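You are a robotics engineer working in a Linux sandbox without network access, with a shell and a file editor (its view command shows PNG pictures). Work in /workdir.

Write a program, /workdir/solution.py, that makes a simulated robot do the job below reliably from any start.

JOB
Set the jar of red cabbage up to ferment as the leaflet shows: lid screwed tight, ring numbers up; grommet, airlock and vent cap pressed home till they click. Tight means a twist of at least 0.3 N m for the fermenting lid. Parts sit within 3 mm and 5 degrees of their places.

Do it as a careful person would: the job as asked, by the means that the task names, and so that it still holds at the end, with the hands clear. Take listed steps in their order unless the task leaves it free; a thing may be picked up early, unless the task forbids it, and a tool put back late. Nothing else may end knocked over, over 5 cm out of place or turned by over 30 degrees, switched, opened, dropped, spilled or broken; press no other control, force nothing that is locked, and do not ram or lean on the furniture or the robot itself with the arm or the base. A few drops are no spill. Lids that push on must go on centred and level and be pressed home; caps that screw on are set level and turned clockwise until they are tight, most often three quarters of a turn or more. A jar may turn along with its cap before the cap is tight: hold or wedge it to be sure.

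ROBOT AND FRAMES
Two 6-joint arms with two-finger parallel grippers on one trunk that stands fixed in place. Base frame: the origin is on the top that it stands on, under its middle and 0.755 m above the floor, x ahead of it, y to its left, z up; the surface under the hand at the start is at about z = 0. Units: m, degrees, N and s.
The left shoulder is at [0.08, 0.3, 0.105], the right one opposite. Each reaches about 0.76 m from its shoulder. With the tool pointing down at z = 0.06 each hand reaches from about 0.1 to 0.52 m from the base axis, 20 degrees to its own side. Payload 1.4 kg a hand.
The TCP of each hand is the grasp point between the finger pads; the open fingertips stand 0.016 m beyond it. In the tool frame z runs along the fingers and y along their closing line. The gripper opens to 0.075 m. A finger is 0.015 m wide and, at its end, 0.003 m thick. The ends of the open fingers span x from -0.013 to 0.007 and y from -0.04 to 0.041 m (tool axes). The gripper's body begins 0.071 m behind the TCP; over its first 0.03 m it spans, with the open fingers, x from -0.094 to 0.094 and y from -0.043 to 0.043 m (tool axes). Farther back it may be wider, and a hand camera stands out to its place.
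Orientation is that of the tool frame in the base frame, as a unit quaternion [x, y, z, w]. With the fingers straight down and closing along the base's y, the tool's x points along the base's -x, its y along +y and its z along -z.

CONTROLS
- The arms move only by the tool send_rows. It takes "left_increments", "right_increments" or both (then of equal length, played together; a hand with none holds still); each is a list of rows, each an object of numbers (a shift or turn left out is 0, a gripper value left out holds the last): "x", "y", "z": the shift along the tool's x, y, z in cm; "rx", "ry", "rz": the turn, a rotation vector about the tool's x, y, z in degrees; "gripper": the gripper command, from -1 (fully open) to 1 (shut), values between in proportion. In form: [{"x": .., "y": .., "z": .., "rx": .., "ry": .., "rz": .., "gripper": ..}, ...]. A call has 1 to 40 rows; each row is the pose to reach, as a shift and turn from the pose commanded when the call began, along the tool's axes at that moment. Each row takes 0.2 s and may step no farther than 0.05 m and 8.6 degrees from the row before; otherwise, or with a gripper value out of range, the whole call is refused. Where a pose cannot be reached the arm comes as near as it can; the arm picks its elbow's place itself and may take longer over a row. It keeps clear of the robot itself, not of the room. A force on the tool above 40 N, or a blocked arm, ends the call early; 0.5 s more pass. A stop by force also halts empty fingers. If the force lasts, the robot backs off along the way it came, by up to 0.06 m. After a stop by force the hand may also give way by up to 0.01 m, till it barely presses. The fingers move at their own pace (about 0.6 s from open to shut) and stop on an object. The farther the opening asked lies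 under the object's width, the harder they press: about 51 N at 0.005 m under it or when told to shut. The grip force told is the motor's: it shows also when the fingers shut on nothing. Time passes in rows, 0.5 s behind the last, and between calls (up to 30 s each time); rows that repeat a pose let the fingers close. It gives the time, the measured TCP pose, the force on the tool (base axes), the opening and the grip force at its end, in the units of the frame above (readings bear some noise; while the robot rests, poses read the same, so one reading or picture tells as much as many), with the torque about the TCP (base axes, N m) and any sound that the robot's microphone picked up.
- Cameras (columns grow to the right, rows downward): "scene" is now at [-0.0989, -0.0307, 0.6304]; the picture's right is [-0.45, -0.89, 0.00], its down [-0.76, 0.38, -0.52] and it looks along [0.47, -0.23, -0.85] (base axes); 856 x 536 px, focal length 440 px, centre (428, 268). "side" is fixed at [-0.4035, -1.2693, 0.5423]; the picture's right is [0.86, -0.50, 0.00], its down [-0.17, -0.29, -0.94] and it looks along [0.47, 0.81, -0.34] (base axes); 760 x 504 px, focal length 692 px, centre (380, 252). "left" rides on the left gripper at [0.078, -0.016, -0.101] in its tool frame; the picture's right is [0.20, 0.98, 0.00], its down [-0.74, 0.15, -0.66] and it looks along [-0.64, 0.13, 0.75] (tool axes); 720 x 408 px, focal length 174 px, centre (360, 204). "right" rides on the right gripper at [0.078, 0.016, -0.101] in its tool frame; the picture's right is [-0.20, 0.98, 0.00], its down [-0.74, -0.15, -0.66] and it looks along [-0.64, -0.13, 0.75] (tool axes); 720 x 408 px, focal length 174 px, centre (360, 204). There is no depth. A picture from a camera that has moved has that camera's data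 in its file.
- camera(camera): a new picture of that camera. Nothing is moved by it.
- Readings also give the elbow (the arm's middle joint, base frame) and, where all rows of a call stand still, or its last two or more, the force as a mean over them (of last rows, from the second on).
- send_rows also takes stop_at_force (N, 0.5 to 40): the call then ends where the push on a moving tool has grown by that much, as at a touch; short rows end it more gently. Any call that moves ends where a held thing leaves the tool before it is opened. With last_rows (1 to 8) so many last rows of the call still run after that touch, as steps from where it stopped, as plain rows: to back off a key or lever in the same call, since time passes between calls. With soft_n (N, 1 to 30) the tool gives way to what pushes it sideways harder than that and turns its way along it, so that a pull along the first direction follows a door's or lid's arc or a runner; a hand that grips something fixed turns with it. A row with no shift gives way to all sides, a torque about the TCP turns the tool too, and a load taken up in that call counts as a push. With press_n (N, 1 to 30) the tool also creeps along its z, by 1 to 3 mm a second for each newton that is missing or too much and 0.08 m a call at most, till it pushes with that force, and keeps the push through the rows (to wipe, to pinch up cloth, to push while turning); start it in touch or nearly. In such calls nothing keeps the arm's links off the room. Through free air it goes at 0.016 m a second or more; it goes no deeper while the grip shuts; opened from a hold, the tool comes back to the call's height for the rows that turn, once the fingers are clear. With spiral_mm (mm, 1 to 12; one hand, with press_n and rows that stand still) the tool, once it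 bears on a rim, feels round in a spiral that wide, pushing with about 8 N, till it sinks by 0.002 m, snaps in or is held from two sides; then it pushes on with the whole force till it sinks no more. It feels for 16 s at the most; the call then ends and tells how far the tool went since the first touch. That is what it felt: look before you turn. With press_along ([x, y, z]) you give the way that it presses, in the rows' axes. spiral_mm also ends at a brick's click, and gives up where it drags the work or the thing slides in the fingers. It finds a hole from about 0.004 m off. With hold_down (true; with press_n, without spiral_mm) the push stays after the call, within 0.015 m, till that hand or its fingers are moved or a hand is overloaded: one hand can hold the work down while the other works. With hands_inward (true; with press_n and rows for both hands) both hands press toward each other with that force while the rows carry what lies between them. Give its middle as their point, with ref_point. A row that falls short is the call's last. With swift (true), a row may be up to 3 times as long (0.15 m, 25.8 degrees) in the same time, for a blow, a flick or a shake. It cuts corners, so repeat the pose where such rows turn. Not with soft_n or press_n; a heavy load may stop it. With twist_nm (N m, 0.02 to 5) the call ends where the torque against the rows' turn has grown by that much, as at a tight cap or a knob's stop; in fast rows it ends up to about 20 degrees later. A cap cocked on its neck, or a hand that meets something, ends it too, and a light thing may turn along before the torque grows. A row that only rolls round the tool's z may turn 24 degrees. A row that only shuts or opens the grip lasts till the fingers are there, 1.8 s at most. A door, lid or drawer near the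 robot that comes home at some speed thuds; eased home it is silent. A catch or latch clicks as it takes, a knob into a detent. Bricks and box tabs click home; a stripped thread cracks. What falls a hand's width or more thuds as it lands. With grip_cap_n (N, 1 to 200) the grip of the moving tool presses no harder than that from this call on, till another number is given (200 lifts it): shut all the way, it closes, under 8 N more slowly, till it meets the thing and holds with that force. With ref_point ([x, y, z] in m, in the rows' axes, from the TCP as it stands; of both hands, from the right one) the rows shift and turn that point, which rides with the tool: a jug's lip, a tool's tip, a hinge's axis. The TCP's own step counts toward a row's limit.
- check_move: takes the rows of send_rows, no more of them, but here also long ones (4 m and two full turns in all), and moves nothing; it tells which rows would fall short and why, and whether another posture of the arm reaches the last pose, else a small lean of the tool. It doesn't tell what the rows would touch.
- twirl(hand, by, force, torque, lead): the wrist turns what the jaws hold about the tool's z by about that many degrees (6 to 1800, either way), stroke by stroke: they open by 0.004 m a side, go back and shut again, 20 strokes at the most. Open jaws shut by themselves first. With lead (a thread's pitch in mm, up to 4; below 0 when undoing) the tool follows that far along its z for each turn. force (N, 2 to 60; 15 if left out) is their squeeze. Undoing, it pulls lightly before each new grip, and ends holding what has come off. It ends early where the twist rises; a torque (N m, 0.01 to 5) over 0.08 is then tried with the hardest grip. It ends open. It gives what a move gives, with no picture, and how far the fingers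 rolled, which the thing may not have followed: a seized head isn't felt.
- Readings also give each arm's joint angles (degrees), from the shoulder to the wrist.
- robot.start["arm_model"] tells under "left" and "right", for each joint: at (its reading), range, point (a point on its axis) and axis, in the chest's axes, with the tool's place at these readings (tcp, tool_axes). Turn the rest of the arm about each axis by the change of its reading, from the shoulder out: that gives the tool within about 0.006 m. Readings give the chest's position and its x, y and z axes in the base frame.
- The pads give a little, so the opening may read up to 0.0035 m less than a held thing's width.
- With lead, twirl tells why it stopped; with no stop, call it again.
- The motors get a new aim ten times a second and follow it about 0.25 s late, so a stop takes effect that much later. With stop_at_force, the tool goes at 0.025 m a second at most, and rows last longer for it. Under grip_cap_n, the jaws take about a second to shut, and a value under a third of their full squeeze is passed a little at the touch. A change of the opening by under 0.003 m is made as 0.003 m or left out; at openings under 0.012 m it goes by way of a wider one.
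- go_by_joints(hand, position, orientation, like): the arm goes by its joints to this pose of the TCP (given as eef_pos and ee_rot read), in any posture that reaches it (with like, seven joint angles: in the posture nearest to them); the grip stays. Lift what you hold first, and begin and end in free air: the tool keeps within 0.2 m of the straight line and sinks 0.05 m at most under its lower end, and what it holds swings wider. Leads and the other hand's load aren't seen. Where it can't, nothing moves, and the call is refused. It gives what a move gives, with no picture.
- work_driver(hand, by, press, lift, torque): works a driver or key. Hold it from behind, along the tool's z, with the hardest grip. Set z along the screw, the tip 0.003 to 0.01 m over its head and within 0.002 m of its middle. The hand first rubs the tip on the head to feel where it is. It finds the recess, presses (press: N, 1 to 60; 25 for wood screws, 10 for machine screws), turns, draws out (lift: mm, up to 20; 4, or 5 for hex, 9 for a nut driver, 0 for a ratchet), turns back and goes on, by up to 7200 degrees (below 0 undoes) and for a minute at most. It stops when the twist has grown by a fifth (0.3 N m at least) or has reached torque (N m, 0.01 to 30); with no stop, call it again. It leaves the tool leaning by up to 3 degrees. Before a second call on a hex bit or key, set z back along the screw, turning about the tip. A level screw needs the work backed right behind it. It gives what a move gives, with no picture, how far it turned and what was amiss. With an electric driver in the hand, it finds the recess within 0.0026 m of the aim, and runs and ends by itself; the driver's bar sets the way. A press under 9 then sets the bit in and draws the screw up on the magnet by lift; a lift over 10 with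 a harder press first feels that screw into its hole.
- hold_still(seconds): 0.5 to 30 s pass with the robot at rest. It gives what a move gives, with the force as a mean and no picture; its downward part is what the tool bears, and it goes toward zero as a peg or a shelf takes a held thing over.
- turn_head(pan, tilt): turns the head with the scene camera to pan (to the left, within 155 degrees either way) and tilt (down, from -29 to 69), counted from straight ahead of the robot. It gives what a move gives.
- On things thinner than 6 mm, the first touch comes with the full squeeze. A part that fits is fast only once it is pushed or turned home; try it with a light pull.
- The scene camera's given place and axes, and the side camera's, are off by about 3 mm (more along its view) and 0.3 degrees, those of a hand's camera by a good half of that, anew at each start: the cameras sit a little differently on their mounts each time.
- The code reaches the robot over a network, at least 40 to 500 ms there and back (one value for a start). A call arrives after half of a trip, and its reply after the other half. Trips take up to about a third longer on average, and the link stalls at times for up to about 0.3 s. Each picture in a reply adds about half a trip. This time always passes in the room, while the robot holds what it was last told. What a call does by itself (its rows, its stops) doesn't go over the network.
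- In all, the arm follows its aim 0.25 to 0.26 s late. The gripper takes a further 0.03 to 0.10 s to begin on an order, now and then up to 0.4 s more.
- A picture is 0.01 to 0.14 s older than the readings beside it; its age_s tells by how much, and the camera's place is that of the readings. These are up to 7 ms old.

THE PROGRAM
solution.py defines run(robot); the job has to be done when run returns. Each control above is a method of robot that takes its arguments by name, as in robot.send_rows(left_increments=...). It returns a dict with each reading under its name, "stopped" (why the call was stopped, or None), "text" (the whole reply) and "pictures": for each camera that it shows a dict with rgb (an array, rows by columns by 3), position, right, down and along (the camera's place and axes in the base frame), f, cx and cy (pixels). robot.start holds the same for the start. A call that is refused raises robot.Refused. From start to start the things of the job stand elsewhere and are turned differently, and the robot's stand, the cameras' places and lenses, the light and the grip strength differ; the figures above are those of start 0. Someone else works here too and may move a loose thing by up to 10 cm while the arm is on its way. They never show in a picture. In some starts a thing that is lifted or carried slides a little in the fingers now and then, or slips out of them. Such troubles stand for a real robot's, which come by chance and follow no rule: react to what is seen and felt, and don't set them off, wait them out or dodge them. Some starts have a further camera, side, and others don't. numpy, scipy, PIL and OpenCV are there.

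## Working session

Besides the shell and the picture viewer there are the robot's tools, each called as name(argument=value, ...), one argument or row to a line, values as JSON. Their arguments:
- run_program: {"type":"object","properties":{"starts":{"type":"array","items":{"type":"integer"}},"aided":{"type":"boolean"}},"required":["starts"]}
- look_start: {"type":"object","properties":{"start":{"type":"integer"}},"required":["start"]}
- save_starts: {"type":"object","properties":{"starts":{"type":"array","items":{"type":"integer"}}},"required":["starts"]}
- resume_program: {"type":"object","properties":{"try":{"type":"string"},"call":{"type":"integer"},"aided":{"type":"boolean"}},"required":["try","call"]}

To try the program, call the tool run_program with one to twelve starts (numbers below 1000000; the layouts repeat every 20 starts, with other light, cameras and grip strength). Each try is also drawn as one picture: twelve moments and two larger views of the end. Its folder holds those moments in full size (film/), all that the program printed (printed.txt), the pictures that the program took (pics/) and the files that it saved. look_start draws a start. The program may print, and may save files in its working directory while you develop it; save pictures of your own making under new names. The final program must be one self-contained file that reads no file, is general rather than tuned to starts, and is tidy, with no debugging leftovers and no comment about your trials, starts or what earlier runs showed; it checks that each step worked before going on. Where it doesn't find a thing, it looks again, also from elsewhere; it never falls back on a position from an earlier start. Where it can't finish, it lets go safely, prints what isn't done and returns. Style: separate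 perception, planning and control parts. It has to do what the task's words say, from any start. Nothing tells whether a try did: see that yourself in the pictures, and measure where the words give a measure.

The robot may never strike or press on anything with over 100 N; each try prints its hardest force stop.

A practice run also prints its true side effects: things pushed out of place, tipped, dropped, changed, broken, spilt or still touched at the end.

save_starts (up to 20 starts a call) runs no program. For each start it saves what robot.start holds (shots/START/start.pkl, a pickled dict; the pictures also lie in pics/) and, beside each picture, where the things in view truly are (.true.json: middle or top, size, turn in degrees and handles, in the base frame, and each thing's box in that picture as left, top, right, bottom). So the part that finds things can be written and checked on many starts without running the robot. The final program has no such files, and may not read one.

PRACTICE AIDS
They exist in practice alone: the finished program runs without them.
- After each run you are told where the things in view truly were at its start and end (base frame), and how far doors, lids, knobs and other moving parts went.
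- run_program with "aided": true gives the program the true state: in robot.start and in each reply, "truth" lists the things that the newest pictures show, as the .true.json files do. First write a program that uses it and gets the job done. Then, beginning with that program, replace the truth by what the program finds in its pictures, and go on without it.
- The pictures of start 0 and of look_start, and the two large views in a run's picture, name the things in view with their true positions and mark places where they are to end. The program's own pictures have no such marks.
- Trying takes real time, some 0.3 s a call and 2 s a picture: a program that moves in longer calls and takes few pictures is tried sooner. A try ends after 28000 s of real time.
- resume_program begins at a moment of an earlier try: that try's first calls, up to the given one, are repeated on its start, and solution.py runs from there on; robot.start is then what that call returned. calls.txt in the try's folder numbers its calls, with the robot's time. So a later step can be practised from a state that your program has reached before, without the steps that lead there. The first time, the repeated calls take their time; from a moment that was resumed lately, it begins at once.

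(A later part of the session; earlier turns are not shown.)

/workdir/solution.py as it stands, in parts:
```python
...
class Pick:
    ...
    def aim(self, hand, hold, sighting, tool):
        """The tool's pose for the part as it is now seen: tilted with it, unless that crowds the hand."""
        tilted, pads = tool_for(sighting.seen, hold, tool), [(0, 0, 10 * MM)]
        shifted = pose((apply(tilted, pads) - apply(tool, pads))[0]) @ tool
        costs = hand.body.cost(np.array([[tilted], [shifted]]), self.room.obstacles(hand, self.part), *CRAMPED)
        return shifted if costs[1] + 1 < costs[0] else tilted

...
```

run_program(
  starts=[484,351,441,443,445,447,450,453,454,456,457,459],
  aided=true,
)

```text
start 484: the program ran to its end; ended at 800 s after 479 calls; force stops 0; side effects: none; picture: runs/050_start484/film.png
truly, at the start (base frame, m): press plate middle [0.249, 0.131, 0.033], turned -105.0 degrees; stoneware weight middle [0.449, 0.099, 0.022], turned 23.0 degrees; day counter ring middle [0.309, -0.301, 0.012], turned 92.0 degrees; airlock float middle [0.401, -0.055, 0.026], turned 75.0 degrees; fermenting lid middle [0.256, 0.261, 0.037], turned -11.0 degrees; grommet middle [0.209, -0.225, 0.021], turned 174.0 degrees; airlock middle [0.415, 0.006, 0.028], turned 134.0 degrees; vent cap middle [0.354, -0.194, 0.018], turned 120.0 degrees; salt shaker middle [0.566, -0.511, 0.06], turned -123.0 degrees; jar of red cabbage middle [0.3, 0.03, 0.075], turned -90.0 degrees; serving turntable middle [0.645, -0.435, 0.022], turned to -0.0 degrees (shut 0.0, open 360.0); fermenting board middle [0.3, 0.03, 0.019], turned -90.0 degrees; candlestick middle [0.677, 0.407, 0.07], turned -111.0 degrees; dinner candle middle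 [0.677, 0.408, 0.238], turned 74.0 degrees; leaflet middle [0.665, 0.1, 0.133], turned -90.0 degrees; pepper shaker middle [0.609, -0.539, 0.06], turned -123.0 degrees
truly, at the end (base frame, m): press plate middle [0.3, 0.03, 0.113], turned -101.0 degrees; stoneware weight middle [0.301, 0.031, 0.111], turned -12.0 degrees; day counter ring middle [0.3, 0.03, 0.164], turned -122.0 degrees; airlock float middle [0.3, 0.029, 0.212], turned 85.0 degrees; fermenting lid middle [0.3, 0.03, 0.146], turned 137.0 degrees; grommet middle [0.3, 0.03, 0.171], turned -160.0 degrees; airlock middle [0.3, 0.03, 0.203], turned -113.0 degrees; vent cap middle [0.3, 0.03, 0.239], turned 119.0 degrees; salt shaker middle [0.566, -0.511, 0.06], turned -123.0 degrees; pepper shaker middle [0.609, -0.539, 0.06], turned -123.0 degrees; jar of red cabbage middle [0.3, 0.03, 0.075], turned -93.0 degrees; dinner candle middle [0.677, 0.408, 0.238], turned 74.0 degrees; fermenting board middle [0.3, 0.03, 0.019], turned -90.0 degrees; serving turntable middle [0.645, -0.435, 0.022], turned to -0.0 degrees (shut 0.0, open 360.0)
truly, parts that move: serving turntable turns from 0 (shut) to 360 (open) degrees: -0 at the start, -0 to -0 on the way, -0 at the end

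start 351: the program ran to its end; ended at 987 s after 552 calls; force stops 0; side effects: none; picture: runs/050_start351/film.png
truly, at the start (base frame, m): press plate middle [0.15, 0.141, 0.033], turned -177.0 degrees; stoneware weight middle [0.385, 0.067, 0.024], turned 161.0 degrees; day counter ring middle [0.376, -0.2, 0.015], turned 75.0 degrees; airlock float middle [0.148, -0.365, 0.026], turned -86.0 degrees; fermenting lid middle [0.25, 0.175, 0.037], turned -90.0 degrees; grommet middle [0.306, -0.242, 0.021], turned -66.0 degrees; airlock middle [0.329, -0.474, 0.016], turned 117.0 degrees; vent cap middle [0.387, -0.324, 0.012], turned -20.0 degrees; candlestick middle [0.596, 0.314, 0.07], turned -115.0 degrees; dinner candle middle [0.597, 0.315, 0.238], turned 70.0 degrees; jar of red cabbage middle [0.25, -0.07, 0.075], turned -90.0 degrees; fermenting board middle [0.25, -0.07, 0.019], turned -90.0 degrees; candlestick middle [0.647, 0.462, 0.07], turned -95.0 degrees; dinner candle middle [0.647, 0.464, 0.238], turned 89.0 degrees; leaflet middle [0.615, 0.0, 0.133], turned -90.0 degrees; serving turntable middle [0.602, -0.625, 0.022], turned to -0.0 degrees (shut 0.0, open 360.0)
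truly, at the end (base frame, m): press plate middle [0.249, -0.069, 0.113], turned 147.0 degrees; stoneware weight middle [0.248, -0.069, 0.111], turned 117.0 degrees; day counter ring middle [0.25, -0.07, 0.164], turned 99.0 degrees; airlock float middle [0.25, -0.069, 0.212], turned 158.0 degrees; fermenting lid middle [0.25, -0.07, 0.146], turned 129.0 degrees; grommet middle [0.25, -0.07, 0.171], turned -58.0 degrees; airlock middle [0.25, -0.07, 0.203], turned -66.0 degrees; vent cap middle [0.25, -0.07, 0.239], turned 35.0 degrees; dinner candle middle [0.597, 0.315, 0.238], turned 70.0 degrees; jar of red cabbage middle [0.25, -0.07, 0.075], turned -93.0 degrees; fermenting board middle [0.25, -0.07, 0.019], turned -90.0 degrees; candlestick middle [0.596, 0.314, 0.07], turned -115.0 degrees; dinner candle middle [0.647, 0.464, 0.238], turned 89.0 degrees; candlestick middle [0.647, 0.462, 0.07], turned -95.0 degrees; serving turntable middle [0.602, -0.625, 0.022], turned to -0.0 degrees (shut 0.0, open 360.0)
truly, parts that move: serving turntable turns from 0 (shut) to 360 (open) degrees: -0 at the start, -0 to -0 on the way, -0 at the end

start 441: the program ran to its end; ended at 905 s after 463 calls; force stops 0; side effects: none; picture: runs/050_start441/film.png
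truly, at the start (base frame, m): press plate middle [0.199, 0.048, 0.033], turned -81.0 degrees; stoneware weight middle [0.404, 0.101, 0.028], turned 124.0 degrees; day counter ring middle [0.297, -0.27, 0.017], turned 18.0 degrees; airlock float middle [0.201, -0.288, 0.026], turned 96.0 degrees; fermenting lid middle [0.232, 0.204, 0.037], turned 37.0 degrees; grommet middle [0.286, -0.198, 0.021], turned -130.0 degrees; airlock middle [0.4, -0.219, 0.028], turned -162.0 degrees; vent cap middle [0.214, -0.349, 0.018], turned 71.0 degrees; jar of red cabbage middle [0.3, -0.07, 0.075], turned -90.0 degrees; fermenting board middle [0.3, -0.07, 0.019], turned -90.0 degrees; candlestick middle [0.693, 0.319, 0.07], turned -79.0 degrees; dinner candle middle [0.693, 0.32, 0.238], turned 105.0 degrees; candlestick middle [0.678, 0.48, 0.07], turned -92.0 degrees; dinner candle middle [0.678, 0.482, 0.238], turned 93.0 degrees; leaflet middle [0.665, 0.0, 0.133], turned -90.0 degrees; serving turntable middle [0.644, -0.636, 0.022], turned to -0.0 degrees (shut 0.0, open 360.0)
truly, at the end (base frame, m): press plate middle [0.299, -0.069, 0.113], turned -81.0 degrees; stoneware weight middle [0.3, -0.07, 0.111], turned 109.0 degrees; day counter ring middle [0.3, -0.069, 0.164], turned 51.0 degrees; airlock float middle [0.3, -0.07, 0.212], turned 110.0 degrees; fermenting lid middle [0.3, -0.07, 0.146], turned -120.0 degrees; grommet middle [0.3, -0.07, 0.171], turned -98.0 degrees; airlock middle [0.3, -0.07, 0.203], turned -151.0 degrees; vent cap middle [0.3, -0.07, 0.239], turned -161.0 degrees; jar of red cabbage middle [0.3, -0.07, 0.075], turned -92.0 degrees; fermenting board middle [0.3, -0.07, 0.019], turned -90.0 degrees; dinner candle middle [0.678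, 0.482, 0.238], turned 93.0 degrees
truly, parts that move: serving turntable turns from 0 (shut) to 360 (open) degrees: -0 at the start, -0 to -0 on the way, -0 at the end

start 443: the program ran to its end; ended at 1184 s after 609 calls; force stops 0; side effects: none; picture: runs/050_start443/film.png
truly, at the start (base frame, m): press plate middle [0.278, 0.068, 0.033], turned -64.0 degrees; stoneware weight middle [0.401, 0.103, 0.028], turned -86.0 degrees; day counter ring middle [0.184, -0.242, 0.017], turned -108.0 degrees; airlock float middle [0.324, -0.245, 0.026], turned -108.0 degrees; fermenting lid middle [0.199, 0.187, 0.037], turned -85.0 degrees; grommet middle [0.315, -0.173, 0.021], turned -90.0 degrees; airlock middle [0.413, -0.305, 0.028], turned -59.0 degrees; vent cap middle [0.346, -0.32, 0.018], turned 99.0 degrees; jar of red cabbage middle [0.3, -0.07, 0.075], turned -90.0 degrees; candlestick middle [0.645, 0.319, 0.07], turned -73.0 degrees; dinner candle middle [0.645, 0.32, 0.238], turned 111.0 degrees; fermenting board middle [0.3, -0.07, 0.019], turned -90.0 degrees; candlestick middle [0.649, 0.474, 0.07], turned -83.0 degrees; dinner candle middle [0.649, 0.475, 0.238], turned 101.0 degrees; leaflet middle [0.665, 0.0, 0.133], turned -90.0 degrees
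truly, at the end (base frame, m): press plate middle [0.3, -0.07, 0.113], turned -63.0 degrees; stoneware weight middle [0.301, -0.07, 0.111], turned -108.0 degrees; day counter ring middle [0.301, -0.07, 0.164], turned -11.0 degrees; airlock float middle [0.301, -0.067, 0.212], turned -75.0 degrees; fermenting lid middle [0.3, -0.07, 0.146], turned 129.0 degrees; grommet middle [0.3, -0.07, 0.171], turned -155.0 degrees; airlock middle [0.3, -0.07, 0.203], turned -97.0 degrees; vent cap middle [0.3, -0.07, 0.239], turned 147.0 degrees; jar of red cabbage middle [0.3, -0.07, 0.075], turned -94.0 degrees; fermenting board middle [0.3, -0.07, 0.019], turned -90.0 degrees; dinner candle middle [0.649, 0.475, 0.238], turned 101.0 degrees; dinner candle middle [0.645, 0.32, 0.238], turned 111.0 degrees; candlestick middle [0.649, 0.474, 0.07], turned -83.0 degrees; candlestick middle [0.645, 0.319, 0.07], turned -73.0 degrees
truly, parts that move: serving turntable turns from 0 (shut) to 360 (open) degrees: -0 at the start, -0 to -0 on the way, -0 at the end

start 445: the program ran to its end; ended at 1033 s after 485 calls; force stops 0; side effects: none; picture: runs/050_start445/film.png
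truly, at the start (base frame, m): press plate middle [0.196, 0.001, 0.033], turned -179.0 degrees; stoneware weight middle [0.386, 0.029, 0.028], turned -73.0 degrees; day counter ring middle [0.394, -0.088, 0.017], turned 97.0 degrees; airlock float middle [0.436, -0.2, 0.014], turned 12.0 degrees; fermenting lid middle [0.255, 0.192, 0.037], turned -103.0 degrees; grommet middle [0.161, -0.135, 0.009], turned -174.0 degrees; airlock middle [0.327, -0.25, 0.028], turned 39.0 degrees; vent cap middle [0.266, -0.298, 0.018], turned 178.0 degrees; jar of red cabbage middle [0.3, -0.07, 0.075], turned -90.0 degrees; fermenting board middle [0.3, -0.07, 0.019], turned -90.0 degrees; candlestick middle [0.675, 0.345, 0.07], turned -96.0 degrees; dinner candle middle [0.675, 0.346, 0.238], turned 88.0 degrees; candlestick middle [0.691, 0.472, 0.07], turned -82.0 degrees; dinner candle middle [0.69, 0.474, 0.238], turned 102.0 degrees; leaflet middle [0.665, 0.0, 0.133], turned -90.0 degrees; serving turntable middle [0.653, -0.59, 0.022], turned to -0.0 degrees (shut 0.0, open 360.0)
truly, at the end (base frame, m): press plate middle [0.3, -0.07, 0.113], turned 175.0 degrees; stoneware weight middle [0.3, -0.071, 0.111], turned -90.0 degrees; day counter ring middle [0.3, -0.069, 0.164], turned 31.0 degrees; airlock float middle [0.301, -0.068, 0.212], turned 53.0 degrees; fermenting lid middle [0.3, -0.07, 0.146], turned 101.0 degrees; grommet middle [0.3, -0.07, 0.171], turned -126.0 degrees; airlock middle [0.3, -0.07, 0.203], turned -64.0 degrees; vent cap middle [0.3, -0.07, 0.239], turned -93.0 degrees; jar of red cabbage middle [0.3, -0.07, 0.075], turned -95.0 degrees; fermenting board middle [0.3, -0.07, 0.019], turned -90.0 degrees; dinner candle middle [0.675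, 0.346, 0.238], turned 88.0 degrees; dinner candle middle [0.69, 0.474, 0.238], turned 102.0 degrees
truly, parts that move: serving turntable turns from 0 (shut) to 360 (open) degrees: -0 at the start, -0 to -0 on the way, -0 at the end

start 447: the program ran to its end; ended at 723 s after 440 calls; force stops 0; side effects: none; picture: runs/050_start447/film.png
truly, at the start (base frame, m): press plate middle [0.245, 0.065, 0.033], turned -90.0 degrees; stoneware weight middle [0.429, -0.016, 0.025], turned -123.0 degrees; day counter ring middle [0.171, -0.194, 0.014], turned 113.0 degrees; airlock float middle [0.312, -0.266, 0.026], turned -111.0 degrees; fermenting lid middle [0.233, 0.179, 0.037], turned -66.0 degrees; grommet middle [0.186, -0.127, 0.021], turned 5.0 degrees; airlock middle [0.483, -0.216, 0.016], turned -20.0 degrees; vent cap middle [0.395, -0.104, 0.018], turned -15.0 degrees; jar of red cabbage middle [0.3, -0.07, 0.075], turned -90.0 degrees; dinner candle middle [0.649, 0.305, 0.238], turned 66.0 degrees; candlestick middle [0.649, 0.304, 0.07], turned -118.0 degrees; fermenting board middle [0.3, -0.07, 0.019], turned -90.0 degrees; serving turntable middle [0.65, -0.512, 0.022], turned to -0.0 degrees (shut 0.0, open 360.0); dinner candle middle [0.7, 0.489, 0.238], turned 98.0 degrees; candlestick middle [0.701, 0.488, 0.07], turned -86.0 degrees; leaflet middle [0.665, 0.0, 0.133], turned -90.0 degrees
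truly, at the end (base frame, m): press plate middle [0.301, -0.069, 0.113], turned -114.0 degrees; stoneware weight middle [0.301, -0.069, 0.111], turned -154.0 degrees; day counter ring middle [0.301, -0.069, 0.164], turned 177.0 degrees; airlock float middle [0.3, -0.069, 0.212], turned -78.0 degrees; fermenting lid middle [0.3, -0.07, 0.146], turned 135.0 degrees; grommet middle [0.3, -0.07, 0.171], turned 17.0 degrees; airlock middle [0.3, -0.07, 0.203], turned 22.0 degrees; vent cap middle [0.3, -0.07, 0.239], turned -85.0 degrees; jar of red cabbage middle [0.3, -0.07, 0.075], turned -95.0 degrees; fermenting board middle [0.3, -0.07, 0.019], turned -90.0 degrees; dinner candle middle [0.649, 0.305, 0.238], turned 66.0 degrees; serving turntable middle [0.65, -0.512, 0.022], turned to -0.0 degrees (shut 0.0, open 360.0)
truly, parts that move: serving turntable turns from 0 (shut) to 360 (open) degrees: -0 at the start, -0 to -0 on the way, -0 at the end

start 450: the program ran to its end; ended at 816 s after 475 calls; force stops 0; side effects: none; picture: runs/050_start450/film.png
truly, at the start (base frame, m): press plate middle [0.215, 0.167, 0.033], turned 46.0 degrees; stoneware weight middle [0.428, 0.217, 0.026], turned -177.0 degrees; day counter ring middle [0.414, -0.074, 0.017], turned 103.0 degrees; airlock float middle [0.358, -0.249, 0.026], turned 73.0 degrees; fermenting lid middle [0.257, 0.359, 0.033], turned 33.0 degrees; grommet middle [0.367, -0.193, 0.021], turned 6.0 degrees; airlock middle [0.203, 0.011, 0.028], turned -158.0 degrees; vent cap middle [0.258, -0.227, 0.018], turned 131.0 degrees; jar of red cabbage middle [0.3, 0.03, 0.075], turned -90.0 degrees; fermenting board middle [0.3, 0.03, 0.019], turned -90.0 degrees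; serving turntable middle [0.642, -0.452, 0.022], turned to -0.0 degrees (shut 0.0, open 360.0); leaflet middle [0.665, 0.1, 0.133], turned -90.0 degrees; candlestick middle [0.674, 0.447, 0.07], turned -92.0 degrees; dinner candle middle [0.673, 0.449, 0.238], turned 93.0 degrees; salt shaker middle [0.635, -0.562, 0.06], turned -80.0 degrees; pepper shaker middle [0.686, -0.553, 0.06], turned -80.0 degrees
truly, at the end (base frame, m): press plate middle [0.3, 0.03, 0.113], turned -8.0 degrees; stoneware weight middle [0.299, 0.03, 0.111], turned 125.0 degrees; day counter ring middle [0.299, 0.03, 0.164], turned 121.0 degrees; airlock float middle [0.3, 0.031, 0.212], turned 107.0 degrees; fermenting lid middle [0.3, 0.03, 0.146], turned 158.0 degrees; grommet middle [0.3, 0.03, 0.171], turned 51.0 degrees; airlock middle [0.3, 0.03, 0.203], turned 166.0 degrees; vent cap middle [0.3, 0.03, 0.239], turned 150.0 degrees; jar of red cabbage middle [0.3, 0.03, 0.075], turned -93.0 degrees; fermenting board middle [0.3, 0.03, 0.019], turned -90.0 degrees; dinner candle middle [0.673, 0.449, 0.238], turned 93.0 degrees; serving turntable middle [0.642, -0.452, 0.022], turned to -0.0 degrees (shut 0.0, open 360.0); salt shaker middle [0.635, -0.562, 0.06], turned -80.0 degrees
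truly, parts that move: serving turntable turns from 0 (shut) to 360 (open) degrees: -0 at the start, -0 to -0 on the way, -0 at the end

start 453: the program ran to its end; ended at 812 s after 465 calls; force stops 0; side effects: none; picture: runs/050_start453/film.png
truly, at the start (base frame, m): press plate middle [0.184, 0.167, 0.033], turned 11.0 degrees; stoneware weight middle [0.411, 0.105, 0.028], turned 88.0 degrees; day counter ring middle [0.424, -0.322, 0.016], turned 41.0 degrees; airlock float middle [0.321, -0.319, 0.026], turned 51.0 degrees; fermenting lid middle [0.221, 0.063, 0.037], turned -10.0 degrees; grommet middle [0.371, -0.244, 0.021], turned 129.0 degrees; airlock middle [0.444, -0.258, 0.019], turned -90.0 degrees; vent cap middle [0.341, -0.386, 0.015], turned -32.0 degrees; jar of red cabbage middle [0.3, -0.07, 0.075], turned -90.0 degrees; candlestick middle [0.65, 0.319, 0.07], turned -125.0 degrees; dinner candle middle [0.65, 0.32, 0.238], turned 60.0 degrees; fermenting board middle [0.3, -0.07, 0.019], turned -90.0 degrees; candlestick middle [0.638, 0.48, 0.07], turned -96.0 degrees; dinner candle middle [0.638, 0.481, 0.238], turned 89.0 degrees; leaflet middle [0.665, 0.0, 0.133], turned -90.0 degrees; serving turntable middle [0.644, -0.623, 0.022], turned to -0.0 degrees (shut 0.0, open 360.0)
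truly, at the end (base frame, m): press plate middle [0.3, -0.071, 0.113], turned -13.0 degrees; stoneware weight middle [0.301, -0.071, 0.111], turned 53.0 degrees; day counter ring middle [0.301, -0.07, 0.165], turned 59.0 degrees; airlock float middle [0.301, -0.068, 0.212], turned 98.0 degrees; fermenting lid middle [0.3, -0.07, 0.146], turned -149.0 degrees; grommet middle [0.3, -0.07, 0.171], turned 146.0 degrees; airlock middle [0.3, -0.07, 0.203], turned -90.0 degrees; vent cap middle [0.3, -0.07, 0.239], turned 73.0 degrees; jar of red cabbage middle [0.3, -0.07, 0.075], turned -94.0 degrees; fermenting board middle [0.3, -0.07, 0.019], turned -90.0 degrees; dinner candle middle [0.638, 0.481, 0.238], turned 89.0 degrees; dinner candle middle [0.65, 0.32, 0.238], turned 60.0 degrees; candlestick middle [0.638, 0.48, 0.07], turned -96.0 degrees; candlestick middle [0.65, 0.319, 0.07], turned -125.0 degrees
truly, parts that move: serving turntable turns from 0 (shut) to 360 (open) degrees: -0 at the start, -0 to -0 on the way, -0 at the end

start 454: the program ran to its end; ended at 901 s after 441 calls; force stops 0; side effects: none; picture: runs/050_start454/film.png
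truly, at the start (base frame, m): press plate middle [0.245, 0.265, 0.033], turned -90.0 degrees; stoneware weight middle [0.351, 0.36, 0.028], turned 96.0 degrees; day counter ring middle [0.403, 0.112, 0.017], turned 91.0 degrees; airlock float middle [0.307, -0.026, 0.026], turned -169.0 degrees; fermenting lid middle [0.212, 0.367, 0.037], turned 11.0 degrees; grommet middle [0.325, -0.075, 0.021], turned -123.0 degrees; airlock middle [0.262, -0.151, 0.028], turned -4.0 degrees; vent cap middle [0.182, -0.094, 0.018], turned 52.0 degrees; jar of red cabbage middle [0.3, 0.13, 0.075], turned -90.0 degrees; fermenting board middle [0.3, 0.13, 0.019], turned -90.0 degrees; leaflet middle [0.665, 0.2, 0.133], turned -90.0 degrees; serving turntable middle [0.668, -0.46, 0.022], turned to -0.0 degrees (shut 0.0, open 360.0); candlestick middle [0.677, 0.504, 0.07], turned -86.0 degrees; dinner candle middle [0.677, 0.506, 0.238], turned 98.0 degrees; salt shaker middle [0.649, -0.568, 0.06], turned -87.0 degrees; pepper shaker middle [0.7, -0.565, 0.06], turned -87.0 degrees
truly, at the end (base frame, m): press plate middle [0.299, 0.13, 0.113], turned -119.0 degrees; stoneware weight middle [0.3, 0.13, 0.111], turned 48.0 degrees; day counter ring middle [0.299, 0.129, 0.164], turned 81.0 degrees; airlock float middle [0.301, 0.129, 0.212], turned -177.0 degrees; fermenting lid middle [0.3, 0.13, 0.146], turned -126.0 degrees; grommet middle [0.3, 0.13, 0.171], turned -107.0 degrees; airlock middle [0.3, 0.13, 0.203], turned 158.0 degrees; vent cap middle [0.3, 0.13, 0.24], turned 118.0 degrees; jar of red cabbage middle [0.3, 0.13, 0.075], turned -93.0 degrees; fermenting board middle [0.3, 0.13, 0.019], turned -90.0 degrees; dinner candle middle [0.677, 0.506,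 0.238], turned 98.0 degrees
truly, parts that move: serving turntable turns from 0 (shut) to 360 (open) degrees: -0 at the start, -0 to -0 on the way, -0 at the end

start 456: the program ran to its end; ended at 844 s after 450 calls; force stops 0; side effects: none; picture: runs/050_start456/film.png
truly, at the start (base frame, m): press plate middle [0.285, -0.083, 0.033], turned 24.0 degrees; stoneware weight middle [0.4, 0.153, 0.028], turned -164.0 degrees; day counter ring middle [0.411, -0.143, 0.017], turned -176.0 degrees; airlock float middle [0.161, -0.218, 0.01], turned -55.0 degrees; fermenting lid middle [0.28, 0.314, 0.037], turned -140.0 degrees; grommet middle [0.44, -0.012, 0.009], turned -77.0 degrees; airlock middle [0.376, -0.264, 0.028], turned -48.0 degrees; vent cap middle [0.303, -0.18, 0.018], turned 179.0 degrees; serving turntable middle [0.568, -0.433, 0.022], turned to -0.0 degrees (shut 0.0, open 360.0); jar of red cabbage middle [0.3, 0.03, 0.075], turned -90.0 degrees; salt shaker middle [0.558, -0.542, 0.06], turned -82.0 degrees; fermenting board middle [0.3, 0.03, 0.019], turned -90.0 degrees; candlestick middle [0.65, 0.455, 0.07], turned -105.0 degrees; dinner candle middle [0.65, 0.457, 0.238], turned 79.0 degrees; pepper shaker middle [0.609, -0.535, 0.06], turned -82.0 degrees; leaflet middle [0.665, 0.1, 0.133], turned -90.0 degrees
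truly, at the end (base frame, m): press plate middle [0.301, 0.031, 0.113], turned 13.0 degrees; stoneware weight middle [0.3, 0.03, 0.111], turned 170.0 degrees; day counter ring middle [0.3, 0.03, 0.165], turned -137.0 degrees; airlock float middle [0.3, 0.03, 0.212], turned 58.0 degrees; fermenting lid middle [0.3, 0.031, 0.146], turned 54.0 degrees; grommet middle [0.3, 0.031, 0.171], turned -54.0 degrees; airlock middle [0.3, 0.031, 0.203], turned -111.0 degrees; vent cap middle [0.3, 0.031, 0.239], turned -146.0 degrees; serving turntable middle [0.568, -0.433, 0.022], turned to -0.0 degrees (shut 0.0, open 360.0); salt shaker middle [0.558, -0.542, 0.06], turned -82.0 degrees; dinner candle middle [0.65, 0.457, 0.238], turned 79.0 degrees; jar of red cabbage middle [0.3, 0.031, 0.075], turned -92.0 degrees; pepper shaker middle [0.609, -0.535, 0.06], turned -82.0 degrees; fermenting board middle [0.3, 0.03, 0.019], turned -90.0 degrees; dinner candle middle [0.638, 0.586, 0.238], turned 91.0 degrees; candlestick middle [0.65, 0.455, 0.07], turned -105.0 degrees
truly, parts that move: serving turntable turns from 0 (shut) to 360 (open) degrees: -0 at the start, -0 to -0 on the way, -0 at the end

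start 457: the program ran to its end; ended at 761 s after 457 calls; force stops 0; side effects: none; picture: runs/050_start457/film.png
truly, at the start (base frame, m): press plate middle [0.194, 0.181, 0.033], turned 12.0 degrees; stoneware weight middle [0.427, 0.179, 0.026], turned 158.0 degrees; day counter ring middle [0.275, -0.18, 0.017], turned 48.0 degrees; airlock float middle [0.363, -0.118, 0.026], turned 180.0 degrees; fermenting lid middle [0.306, 0.284, 0.037], turned 113.0 degrees; grommet middle [0.254, -0.31, 0.021], turned -100.0 degrees; airlock middle [0.443, -0.11, 0.02], turned -79.0 degrees; vent cap middle [0.181, -0.137, 0.018], turned 113.0 degrees; candlestick middle [0.658, 0.373, 0.07], turned -80.0 degrees; dinner candle middle [0.657, 0.374, 0.238], turned 104.0 degrees; jar of red cabbage middle [0.3, -0.02, 0.075], turned -90.0 degrees; fermenting board middle [0.3, -0.02, 0.019], turned -90.0 degrees; leaflet middle [0.665, 0.05, 0.133], turned -90.0 degrees; candlestick middle [0.656, 0.533, 0.07], turned -93.0 degrees; dinner candle middle [0.656, 0.534, 0.238], turned 92.0 degrees; serving turntable middle [0.671, -0.519, 0.022], turned to -0.0 degrees (shut 0.0, open 360.0)
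truly, at the end (base frame, m): press plate middle [0.3, -0.019, 0.113], turned -14.0 degrees; stoneware weight middle [0.3, -0.019, 0.111], turned 107.0 degrees; day counter ring middle [0.3, -0.021, 0.164], turned 63.0 degrees; airlock float middle [0.301, -0.019, 0.212], turned 161.0 degrees; fermenting lid middle [0.3, -0.02, 0.146], turned -69.0 degrees; grommet middle [0.3, -0.02, 0.171], turned -100.0 degrees; airlock middle [0.3, -0.02, 0.203], turned -109.0 degrees; vent cap middle [0.3, -0.02, 0.24], turned 132.0 degrees; dinner candle middle [0.657, 0.374, 0.238], turned 104.0 degrees; dinner candle middle [0.656, 0.534, 0.238], turned 92.0 degrees; jar of red cabbage middle [0.3, -0.02, 0.075], turned -94.0 degrees; candlestick middle [0.658, 0.373, 0.07], turned -80.0 degrees; fermenting board middle [0.3, -0.02, 0.019], turned -90.0 degrees
truly, parts that move: serving turntable turns from 0 (shut) to 360 (open) degrees: -0 at the start, -0 to -0 on the way, -0 at the end

start 459: the program ran to its end; ended at 731 s after 452 calls; force stops 0; side effects: none; picture: runs/050_start459/film.png
truly, at the start (base frame, m): press plate middle [0.138, 0.196, 0.033], turned -178.0 degrees; stoneware weight middle [0.269, 0.087, 0.028], turned -64.0 degrees; day counter ring middle [0.351, -0.123, 0.017], turned 90.0 degrees; airlock float middle [0.383, -0.058, 0.014], turned 93.0 degrees; fermenting lid middle [0.25, 0.225, 0.037], turned -90.0 degrees; grommet middle [0.159, -0.256, 0.021], turned 77.0 degrees; airlock middle [0.343, -0.304, 0.028], turned -14.0 degrees; vent cap middle [0.224, -0.343, 0.013], turned -175.0 degrees; candlestick middle [0.631, 0.366, 0.07], turned -107.0 degrees; dinner candle middle [0.631, 0.367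, 0.238], turned 78.0 degrees; jar of red cabbage middle [0.25, -0.02, 0.075], turned -90.0 degrees; leaflet middle [0.615, 0.05, 0.133], turned -90.0 degrees; serving turntable middle [0.591, -0.541, 0.022], turned to -0.0 degrees (shut 0.0, open 360.0); fermenting board middle [0.25, -0.02, 0.019], turned -90.0 degrees; candlestick middle [0.655, 0.513, 0.07], turned -88.0 degrees; dinner candle middle [0.654, 0.515, 0.238], turned 96.0 degrees
truly, at the end (base frame, m): press plate middle [0.251, -0.019, 0.113], turned 109.0 degrees; stoneware weight middle [0.251, -0.019, 0.111], turned -28.0 degrees; day counter ring middle [0.25, -0.02, 0.164], turned 100.0 degrees; airlock float middle [0.251, -0.017, 0.212], turned 72.0 degrees; fermenting lid middle [0.251, -0.019, 0.146], turned 62.0 degrees; grommet middle [0.251, -0.019, 0.171], turned 132.0 degrees; airlock middle [0.251, -0.019, 0.203], turned 166.0 degrees; vent cap middle [0.251, -0.019, 0.24], turned -30.0 degrees; dinner candle middle [0.631, 0.367, 0.238], turned 78.0 degrees; serving turntable middle [0.591, -0.541, 0.022], turned to -0.0 degrees (shut 0.0, open 360.0); jar of red cabbage middle [0.251, -0.019, 0.075], turned -92.0 degrees; dinner candle middle [0.654, 0.515, 0.238], turned 96.0 degrees; candlestick middle [0.631, 0.366, 0.07], turned -107.0 degrees; salt shaker middle [0.569, -0.649, 0.06], turned -89.0 degrees; fermenting board middle [0.25, -0.02, 0.019], turned -90.0 degrees; candlestick middle [0.655, 0.513, 0.07], turned -88.0 degrees
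truly, parts that move: serving turntable turns from 0 (shut) to 360 (open) degrees: -0 at the start, -0 to -0 on the way, -0 at the end
```

```bash
cd /workdir && cp solution.py dev/exp_050.py && cp dev/final_043.py solution.py && rm -rf dev/src_050 && cp -r src dev/src_050
grep -H -E "TROUBLE|STOPPED|LOST|CRASH" runs/050_*/log.txt | cut -c1-200; for s in 443 445 453 459; do echo "-- $s"; awk '/== airlock float/{p=1} /== vent cap/{p=0} p' runs/050_start$s/log.txt | grep -E "grasp |measure|lowered|poised|inspect|sunk|ended|offset|watcher|TROUBLE|STOP" | cut -c1-190; grep "FINAL airlock" runs/050_start$s/log.txt; done
```

```text
runs/050_start351/log.txt:TROUBLE no hand can take the airlock float true [-102. -295.   26.] tilt 0 
runs/050_start441/log.txt:STOPPED stopped in row 6 (left hand): the held thing left the tool; the commanded pose is now the measured one
runs/050_start441/log.txt:TROUBLE stopped in row 6 (left hand): the held thing left the tool; the commanded pose is now the measured one true [105. 124.  28.] tilt 0 
runs/050_start441/log.txt:  LOST stoneware weight
runs/050_start443/log.txt:TROUBLE the stoneware weight is not in its place true [  0.   2. 111.] tilt 0 
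runs/050_start445/log.txt:TROUBLE the airlock is not in its place true [  0.   0. 203.] tilt 0 
runs/050_start453/log.txt:TROUBLE the grommet cannot be put in as it is held true [  4.   2. 206.] tilt 0 
runs/050_start457/log.txt:STOPPED stopped in row 4 (right hand): the arm was blocked; the commanded pose is now the measured one
runs/050_start457/log.txt:TROUBLE stopped in row 4 (right hand): the arm was blocked; the commanded pose is now the measured one true [ -1.  -1. 203.] tilt 1 
runs/050_start484/log.txt:STOPPED stopped in row 4 (right hand): the arm was blocked; the commanded pose is now the measured one
runs/050_start484/log.txt:TROUBLE stopped in row 4 (right hand): the arm was blocked; the commanded pose is now the measured one true [  0.   0. 203.] tilt 1 
-- 443
grasp direct right lean 36 width 20 cost 2.4
  at grasp [-0.68  0.49 -1.99  0.24  0.05 -0.32]
  at grasp [ 0.59 -0.52 -0.24  0.89  0.21 -0.04]
  watcher left
  measure c514 pics [172, 173] float q0.85 (m0.81 s0.88 sh1.3) at [  1.    0.  286.3] tilt 2.9 | true [  1.   0. 287.] tilt 1 moved [ 0.34  0.3   1.16  1.88 -1.5 ]
  offset [  1.06   0.75 107.81] entry 77.0 tilt 2.9
  poised [ 0.45  0.33 -0.79 -0.02 -0.06]
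  measure c519 pics [174, 175] float q0.81 (m0.80 s0.81 sh1.4) at [ -0.9  -1.1 260.5] tilt 0.2 | true [  0.   0. 261.] tilt 2 moved [-0.65  0.63  0.07  1.57  0.11]
  offset [-0.92 -1.11 82.03] entry 77.0 tilt 0.2
  poised [-0.02  0.4   0.59  0.13 -0.22]
  lowered None [-0.62  0.26 69.05] [1.7, 0.8, 2.9]
  measure c526 pics [176, 177] float q0.78 (m0.79 s0.87 sh0.9) at [ -0.3   1.  246.5] tilt 0.5 | true [  0.   1. 247.] tilt 2 moved [ 0.25  0.23 -0.71 -0.02 -0.06]
  offset [-0.39  0.89 68.04] entry 77.0 tilt 0.5
  poised [ 0.24 -0.38  0.53  0.55 -0.11]
  measure c532 pics [178, 179] float q0.66 (m0.70 s0.80 sh0.7) at [ -0.1   0.7 241.9] tilt 2.5 | true [  0.   1. 243.] tilt 3 moved [ 0.18 -0.18 -0.01  0.08  0.48]
  offset [-0.27  0.15 63.45] entry 77.0 tilt 2.5
  poised [ 0.25 -0.2   0.42  0.63 -0.22]
  measure c538 pics [180, 181] float q0.67 (m0.75 s0.80 sh0.7) at [ -0.1   0.9 242.4] tilt 2.5 | true [  0.   1. 243.] tilt 3 moved [ 0.31 -0.02  0.08  0.21  0.08]
  offset [-0.31  0.33 63.9 ] entry 77.0 tilt 2.5
  poised [ 0.59 -0.54  0.39  0.59 -0.3 ]
  measure c544 pics [182, 183] float q0.62 (m0.70 s0.76 sh0.7) at [ -0.5   1.3 242.4] tilt 2.5 | true [  0.   1. 243.] tilt 3 moved [-0.05  0.17 -0.04  0.07 -0.06]
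  offset [-0.8   0.72 63.95] entry 77.0 tilt 2.5
  poised [-0.27 -0.23  0.17  0.74 -0.13]
  measure c550 pics [184, 185] float q0.71 (m0.84 s0.85 sh0.7) at [  0.3   0.6 242.8] tilt 2.8 | true [  1.   1. 243.] tilt 4 moved [-0.44 -0.17  0.16  0.07 -0.01]
  offset [ 0.22 -0.1  64.32] entry 77.0 tilt 2.8
  inspect c554 pics [186, 187] float q0.17 (m-0.00 s0.29 sh1.3) at [  2.2   0.2 242.7] tilt 2.6 | true [  1.   3. 212.] tilt 0
    sunk float 0.088 [0.8 2.4 0. ]
  ended [0.8 2.4 0. ] tilt 0.0 fast True
  FINAL airlock true [  0.   0. 203.] tilt 0
  FINAL airlock float true [  1.   3. 212.] tilt 0
-- 445
grasp direct right lean 36 width 20 cost 2.8
  at grasp [-0.71  0.6  -0.59  0.08  0.12 -0.11]
  at grasp [-0.16 -0.39 -0.86  0.07  0.16  0.05]
  watcher left
  measure c403 pics [120, 121] float q0.77 (m0.74 s0.79 sh1.6) at [  2.9  -0.8 284.2] tilt 1.8 | true [  3.   0. 285.] tilt 1 moved [ 0.1  -1.03  1.16  1.64  0.31]
  offset [  2.52  -0.59 105.73] entry 77.0 tilt 1.8
  poised [-0.23 -0.13  0.11  0.08 -0.07]
  measure c406 pics [122, 123] float q0.72 (m0.71 s0.72 sh1.5) at [ -0.    0.6 257.8] tilt 1.4 | true [  0.   2. 258.] tilt 2 moved [-0.1   1.05 -0.27  3.04 -1.02]
  offset [-0.17  0.93 79.33] entry 77.0 tilt 1.4
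  poised [-0.58  0.07  0.   -0.33 -0.07]
  lowered None [ 0.12 -0.92 68.15] [2.0, 2.2, 3.2]
  measure c413 pics [124, 125] float q0.75 (m0.71 s0.84 sh0.9) at [ -0.1  -0.8 247.1] tilt 0.2 | true [  0.   0. 247.] tilt 3 moved [-0.14  0.06  0.06 -0.03 -0.13]
  offset [-0.14 -0.86 68.59] entry 77.0 tilt 0.2
  poised [-0.46 -0.19 -0.46  0.04 -0.13]
  measure c419 pics [126, 127] float q0.69 (m0.67 s0.82 sh0.8) at [  0.8   0.5 244.3] tilt 0.4 | true [  1.   1. 245.] tilt 3 moved [ 0.22 -0.04  0.22  0.02 -0.15]
  offset [ 0.72  0.48 65.84] entry 77.0 tilt 0.4
  poised [-0.5  -0.3  -0.42 -0.02 -0.16]
  measure c425 pics [128, 129] float q0.70 (m0.66 s0.87 sh0.8) at [  0.1   0.4 244. ] tilt 0.5 | true [  0.   1. 244.] tilt 3 moved [-0.16  0.47 -0.13 -0.16 -0.05]
  offset [ 0.04  0.4  65.53] entry 77.0 tilt 0.5
  inspect c429 pics [130, 131] float q0.25 (m-0.02 s0.43 sh1.3) at [  4.2   4.4 239.1] tilt 2.3 | true [  1.   2. 212.] tilt 0
    sunk float 0.065 [0.8 0.8 0. ]
  ended [0.8 0.8 0. ] tilt 0.0 fast True
  FINAL airlock true [  0.   0. 203.] tilt 0
  FINAL airlock float true [  1.   2. 212.] tilt 0
-- 453
grasp direct right lean 36 width 20 cost 2.5
  at grasp [ 0.37 -0.09 -0.98  0.2   0.4  -0.26]
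  at grasp [ 0.57  0.67 -0.33 -0.11 -0.49 -0.33]
  watcher left
  measure c395 pics [121, 122] float q0.76 (m0.75 s0.77 sh1.5) at [  1.7  -0.6 282.6] tilt 0.8 | true [  2.   0. 283.] tilt 0 moved [-0.5  -2.    0.21  0.51  0.38]
  offset [  1.57  -0.53 104.11] entry 77.0 tilt 0.8
  poised [-0.05  0.73 -0.5   0.04 -0.03]
  measure c398 pics [123, 124] float q0.70 (m0.67 s0.71 sh1.5) at [ -0.6  -0.6 259.9] tilt 0.8 | true [  0.   0. 260.] tilt 1 moved [ 0.01  0.59 -0.67 -0.1  -0.57]
  offset [-0.38 -0.71 81.41] entry 77.0 tilt 0.8
  poised [ 0.05 -0.02  0.3   0.09  0.09]
  lowered None [-0.19  0.1  68.  ] [2.0, 2.2, 3.5]
  measure c402 pics [125, 126] float q0.62 (m0.56 s0.79 sh0.8) at [ -0.8   0.9 246.8] tilt 0.4 | true [  0.   2. 247.] tilt 1 moved [ 0.19  0.23  0.08  0.02 -0.16]
  offset [-0.78  0.84 68.3 ] entry 77.0 tilt 0.4
  poised [ 0.26 -0.06 -0.73  0.33  0.02]
  measure c408 pics [127, 128] float q0.57 (m0.56 s0.73 sh0.7) at [ -0.    0.6 243.1] tilt 1.2 | true [  0.   1. 243.] tilt 2 moved [ 0.35  0.35 -0.08 -0.01 -0.21]
  offset [ 0.04  0.28 64.61] entry 77.0 tilt 1.2
  inspect c412 pics [129, 130] float q0.15 (m-0.01 s0.27 sh1.3) at [  0.3   1.7 243.5] tilt 1.9 | true [  1.   2. 212.] tilt 0
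    sunk float 0.075 [-0.    1.6   0.75]
  ended [-0.    1.6   0.75] tilt 0.0 fast True
  FINAL airlock true [  0.   0. 203.] tilt 0
  FINAL airlock float true [  1.   2. 212.] tilt 0
-- 459
grasp direct right lean 36 width 20 cost 3.7
  at grasp [-1.09  0.79 -1.57  0.06 -0.01 -0.04]
  at grasp [-0.34  0.32 -0.37 -0.53 -0.46 -0.02]
  watcher left
  measure c379 pics [120, 121] float q0.86 (m0.85 s0.86 sh1.4) at [  2.5  -3.  284.4] tilt 0.8 | true [  3.  -2. 285.] tilt 1 moved [-1.37 -2.15  1.15  0.61  0.28]
  offset [  2.32  -2.84 105.93] entry 77.0 tilt 0.8
  poised [-0.06 -0.22  0.17 -0.01 -0.07]
  measure c382 pics [122, 123] float q0.75 (m0.77 s0.74 sh1.6) at [  0.1   0.1 258.3] tilt 0.7 | true [  1.   1. 258.] tilt 2 moved [ 0.06 -0.17 -0.44  1.16 -0.16]
  offset [-0.06  0.23 79.76] entry 77.0 tilt 0.7
  poised [ 0.08 -0.25  0.1  -0.12 -0.13]
  lowered None [-0.84 -0.13 67.84] [2.5, 2.0, 2.8]
  measure c385 pics [124, 125] float q0.79 (m0.75 s0.91 sh0.9) at [ -0.9   0.3 245.7] tilt 0.4 | true [  0.   1. 246.] tilt 2 moved [-0.13  0.56 -0.14 -0.05 -0.02]
  offset [-0.99  0.16 67.24] entry 77.0 tilt 0.4
  poised [ 0.05 -0.99  0.13  0.3  -0.13]
  measure c391 pics [126, 127] float q0.68 (m0.73 s0.86 sh0.7) at [ -0.3   1.5 241.7] tilt 1.3 | true [  0.   2. 242.] tilt 3 moved [-0.04  0.1   0.29 -0.05 -0.01]
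  offset [-0.43  1.24 63.16] entry 77.0 tilt 1.3
  poised [ 0.2  -0.92 -0.08  0.4  -0.  ]
  measure c397 pics [128, 129] float q0.71 (m0.73 s0.87 sh0.7) at [  0.1   0.8 241.7] tilt 1.4 | true [  1.   2. 242.] tilt 3 moved [-0.15 -0.45 -0.03 -0.08 -0.12]
  offset [ 0.13  0.47 63.22] entry 77.0 tilt 1.4
  poised [-0.14 -0.44  0.02  0.36  0.05]
  measure c403 pics [130, 131] float q0.70 (m0.73 s0.85 sh0.7) at [  0.1   0.8 241.8] tilt 1.3 | true [  1.   2. 242.] tilt 3 moved [ 0.05 -0.01  0.06 -0.08 -0.15]
  offset [ 0.14  0.52 63.33] entry 77.0 tilt 1.3
  poised [-0.45 -0.47 -0.06  0.34  0.14]
  measure c409 pics [132, 133] float q0.69 (m0.70 s0.89 sh0.7) at [  0.3   0.8 242. ] tilt 1.5 | true [  1.   2. 242.] tilt 3 moved [-0.01 -0.12 -0.1  -0.08 -0.06]
  offset [ 0.49  0.46 63.49] entry 77.0 tilt 1.5
  inspect c413 pics [134, 135] float q0.20 (m0.00 s0.33 sh1.2) at [ -1.2   1.9 242.9] tilt 4.5 | true [  1.   3. 212.] tilt 0
    sunk float 0.054 [0.8 2.4 0. ]
  ended [0.8 2.4 0. ] tilt 0.0 fast True
  FINAL airlock true [  1.   1. 203.] tilt 0
  FINAL airlock float true [  1.   3. 212.] tilt 0
```

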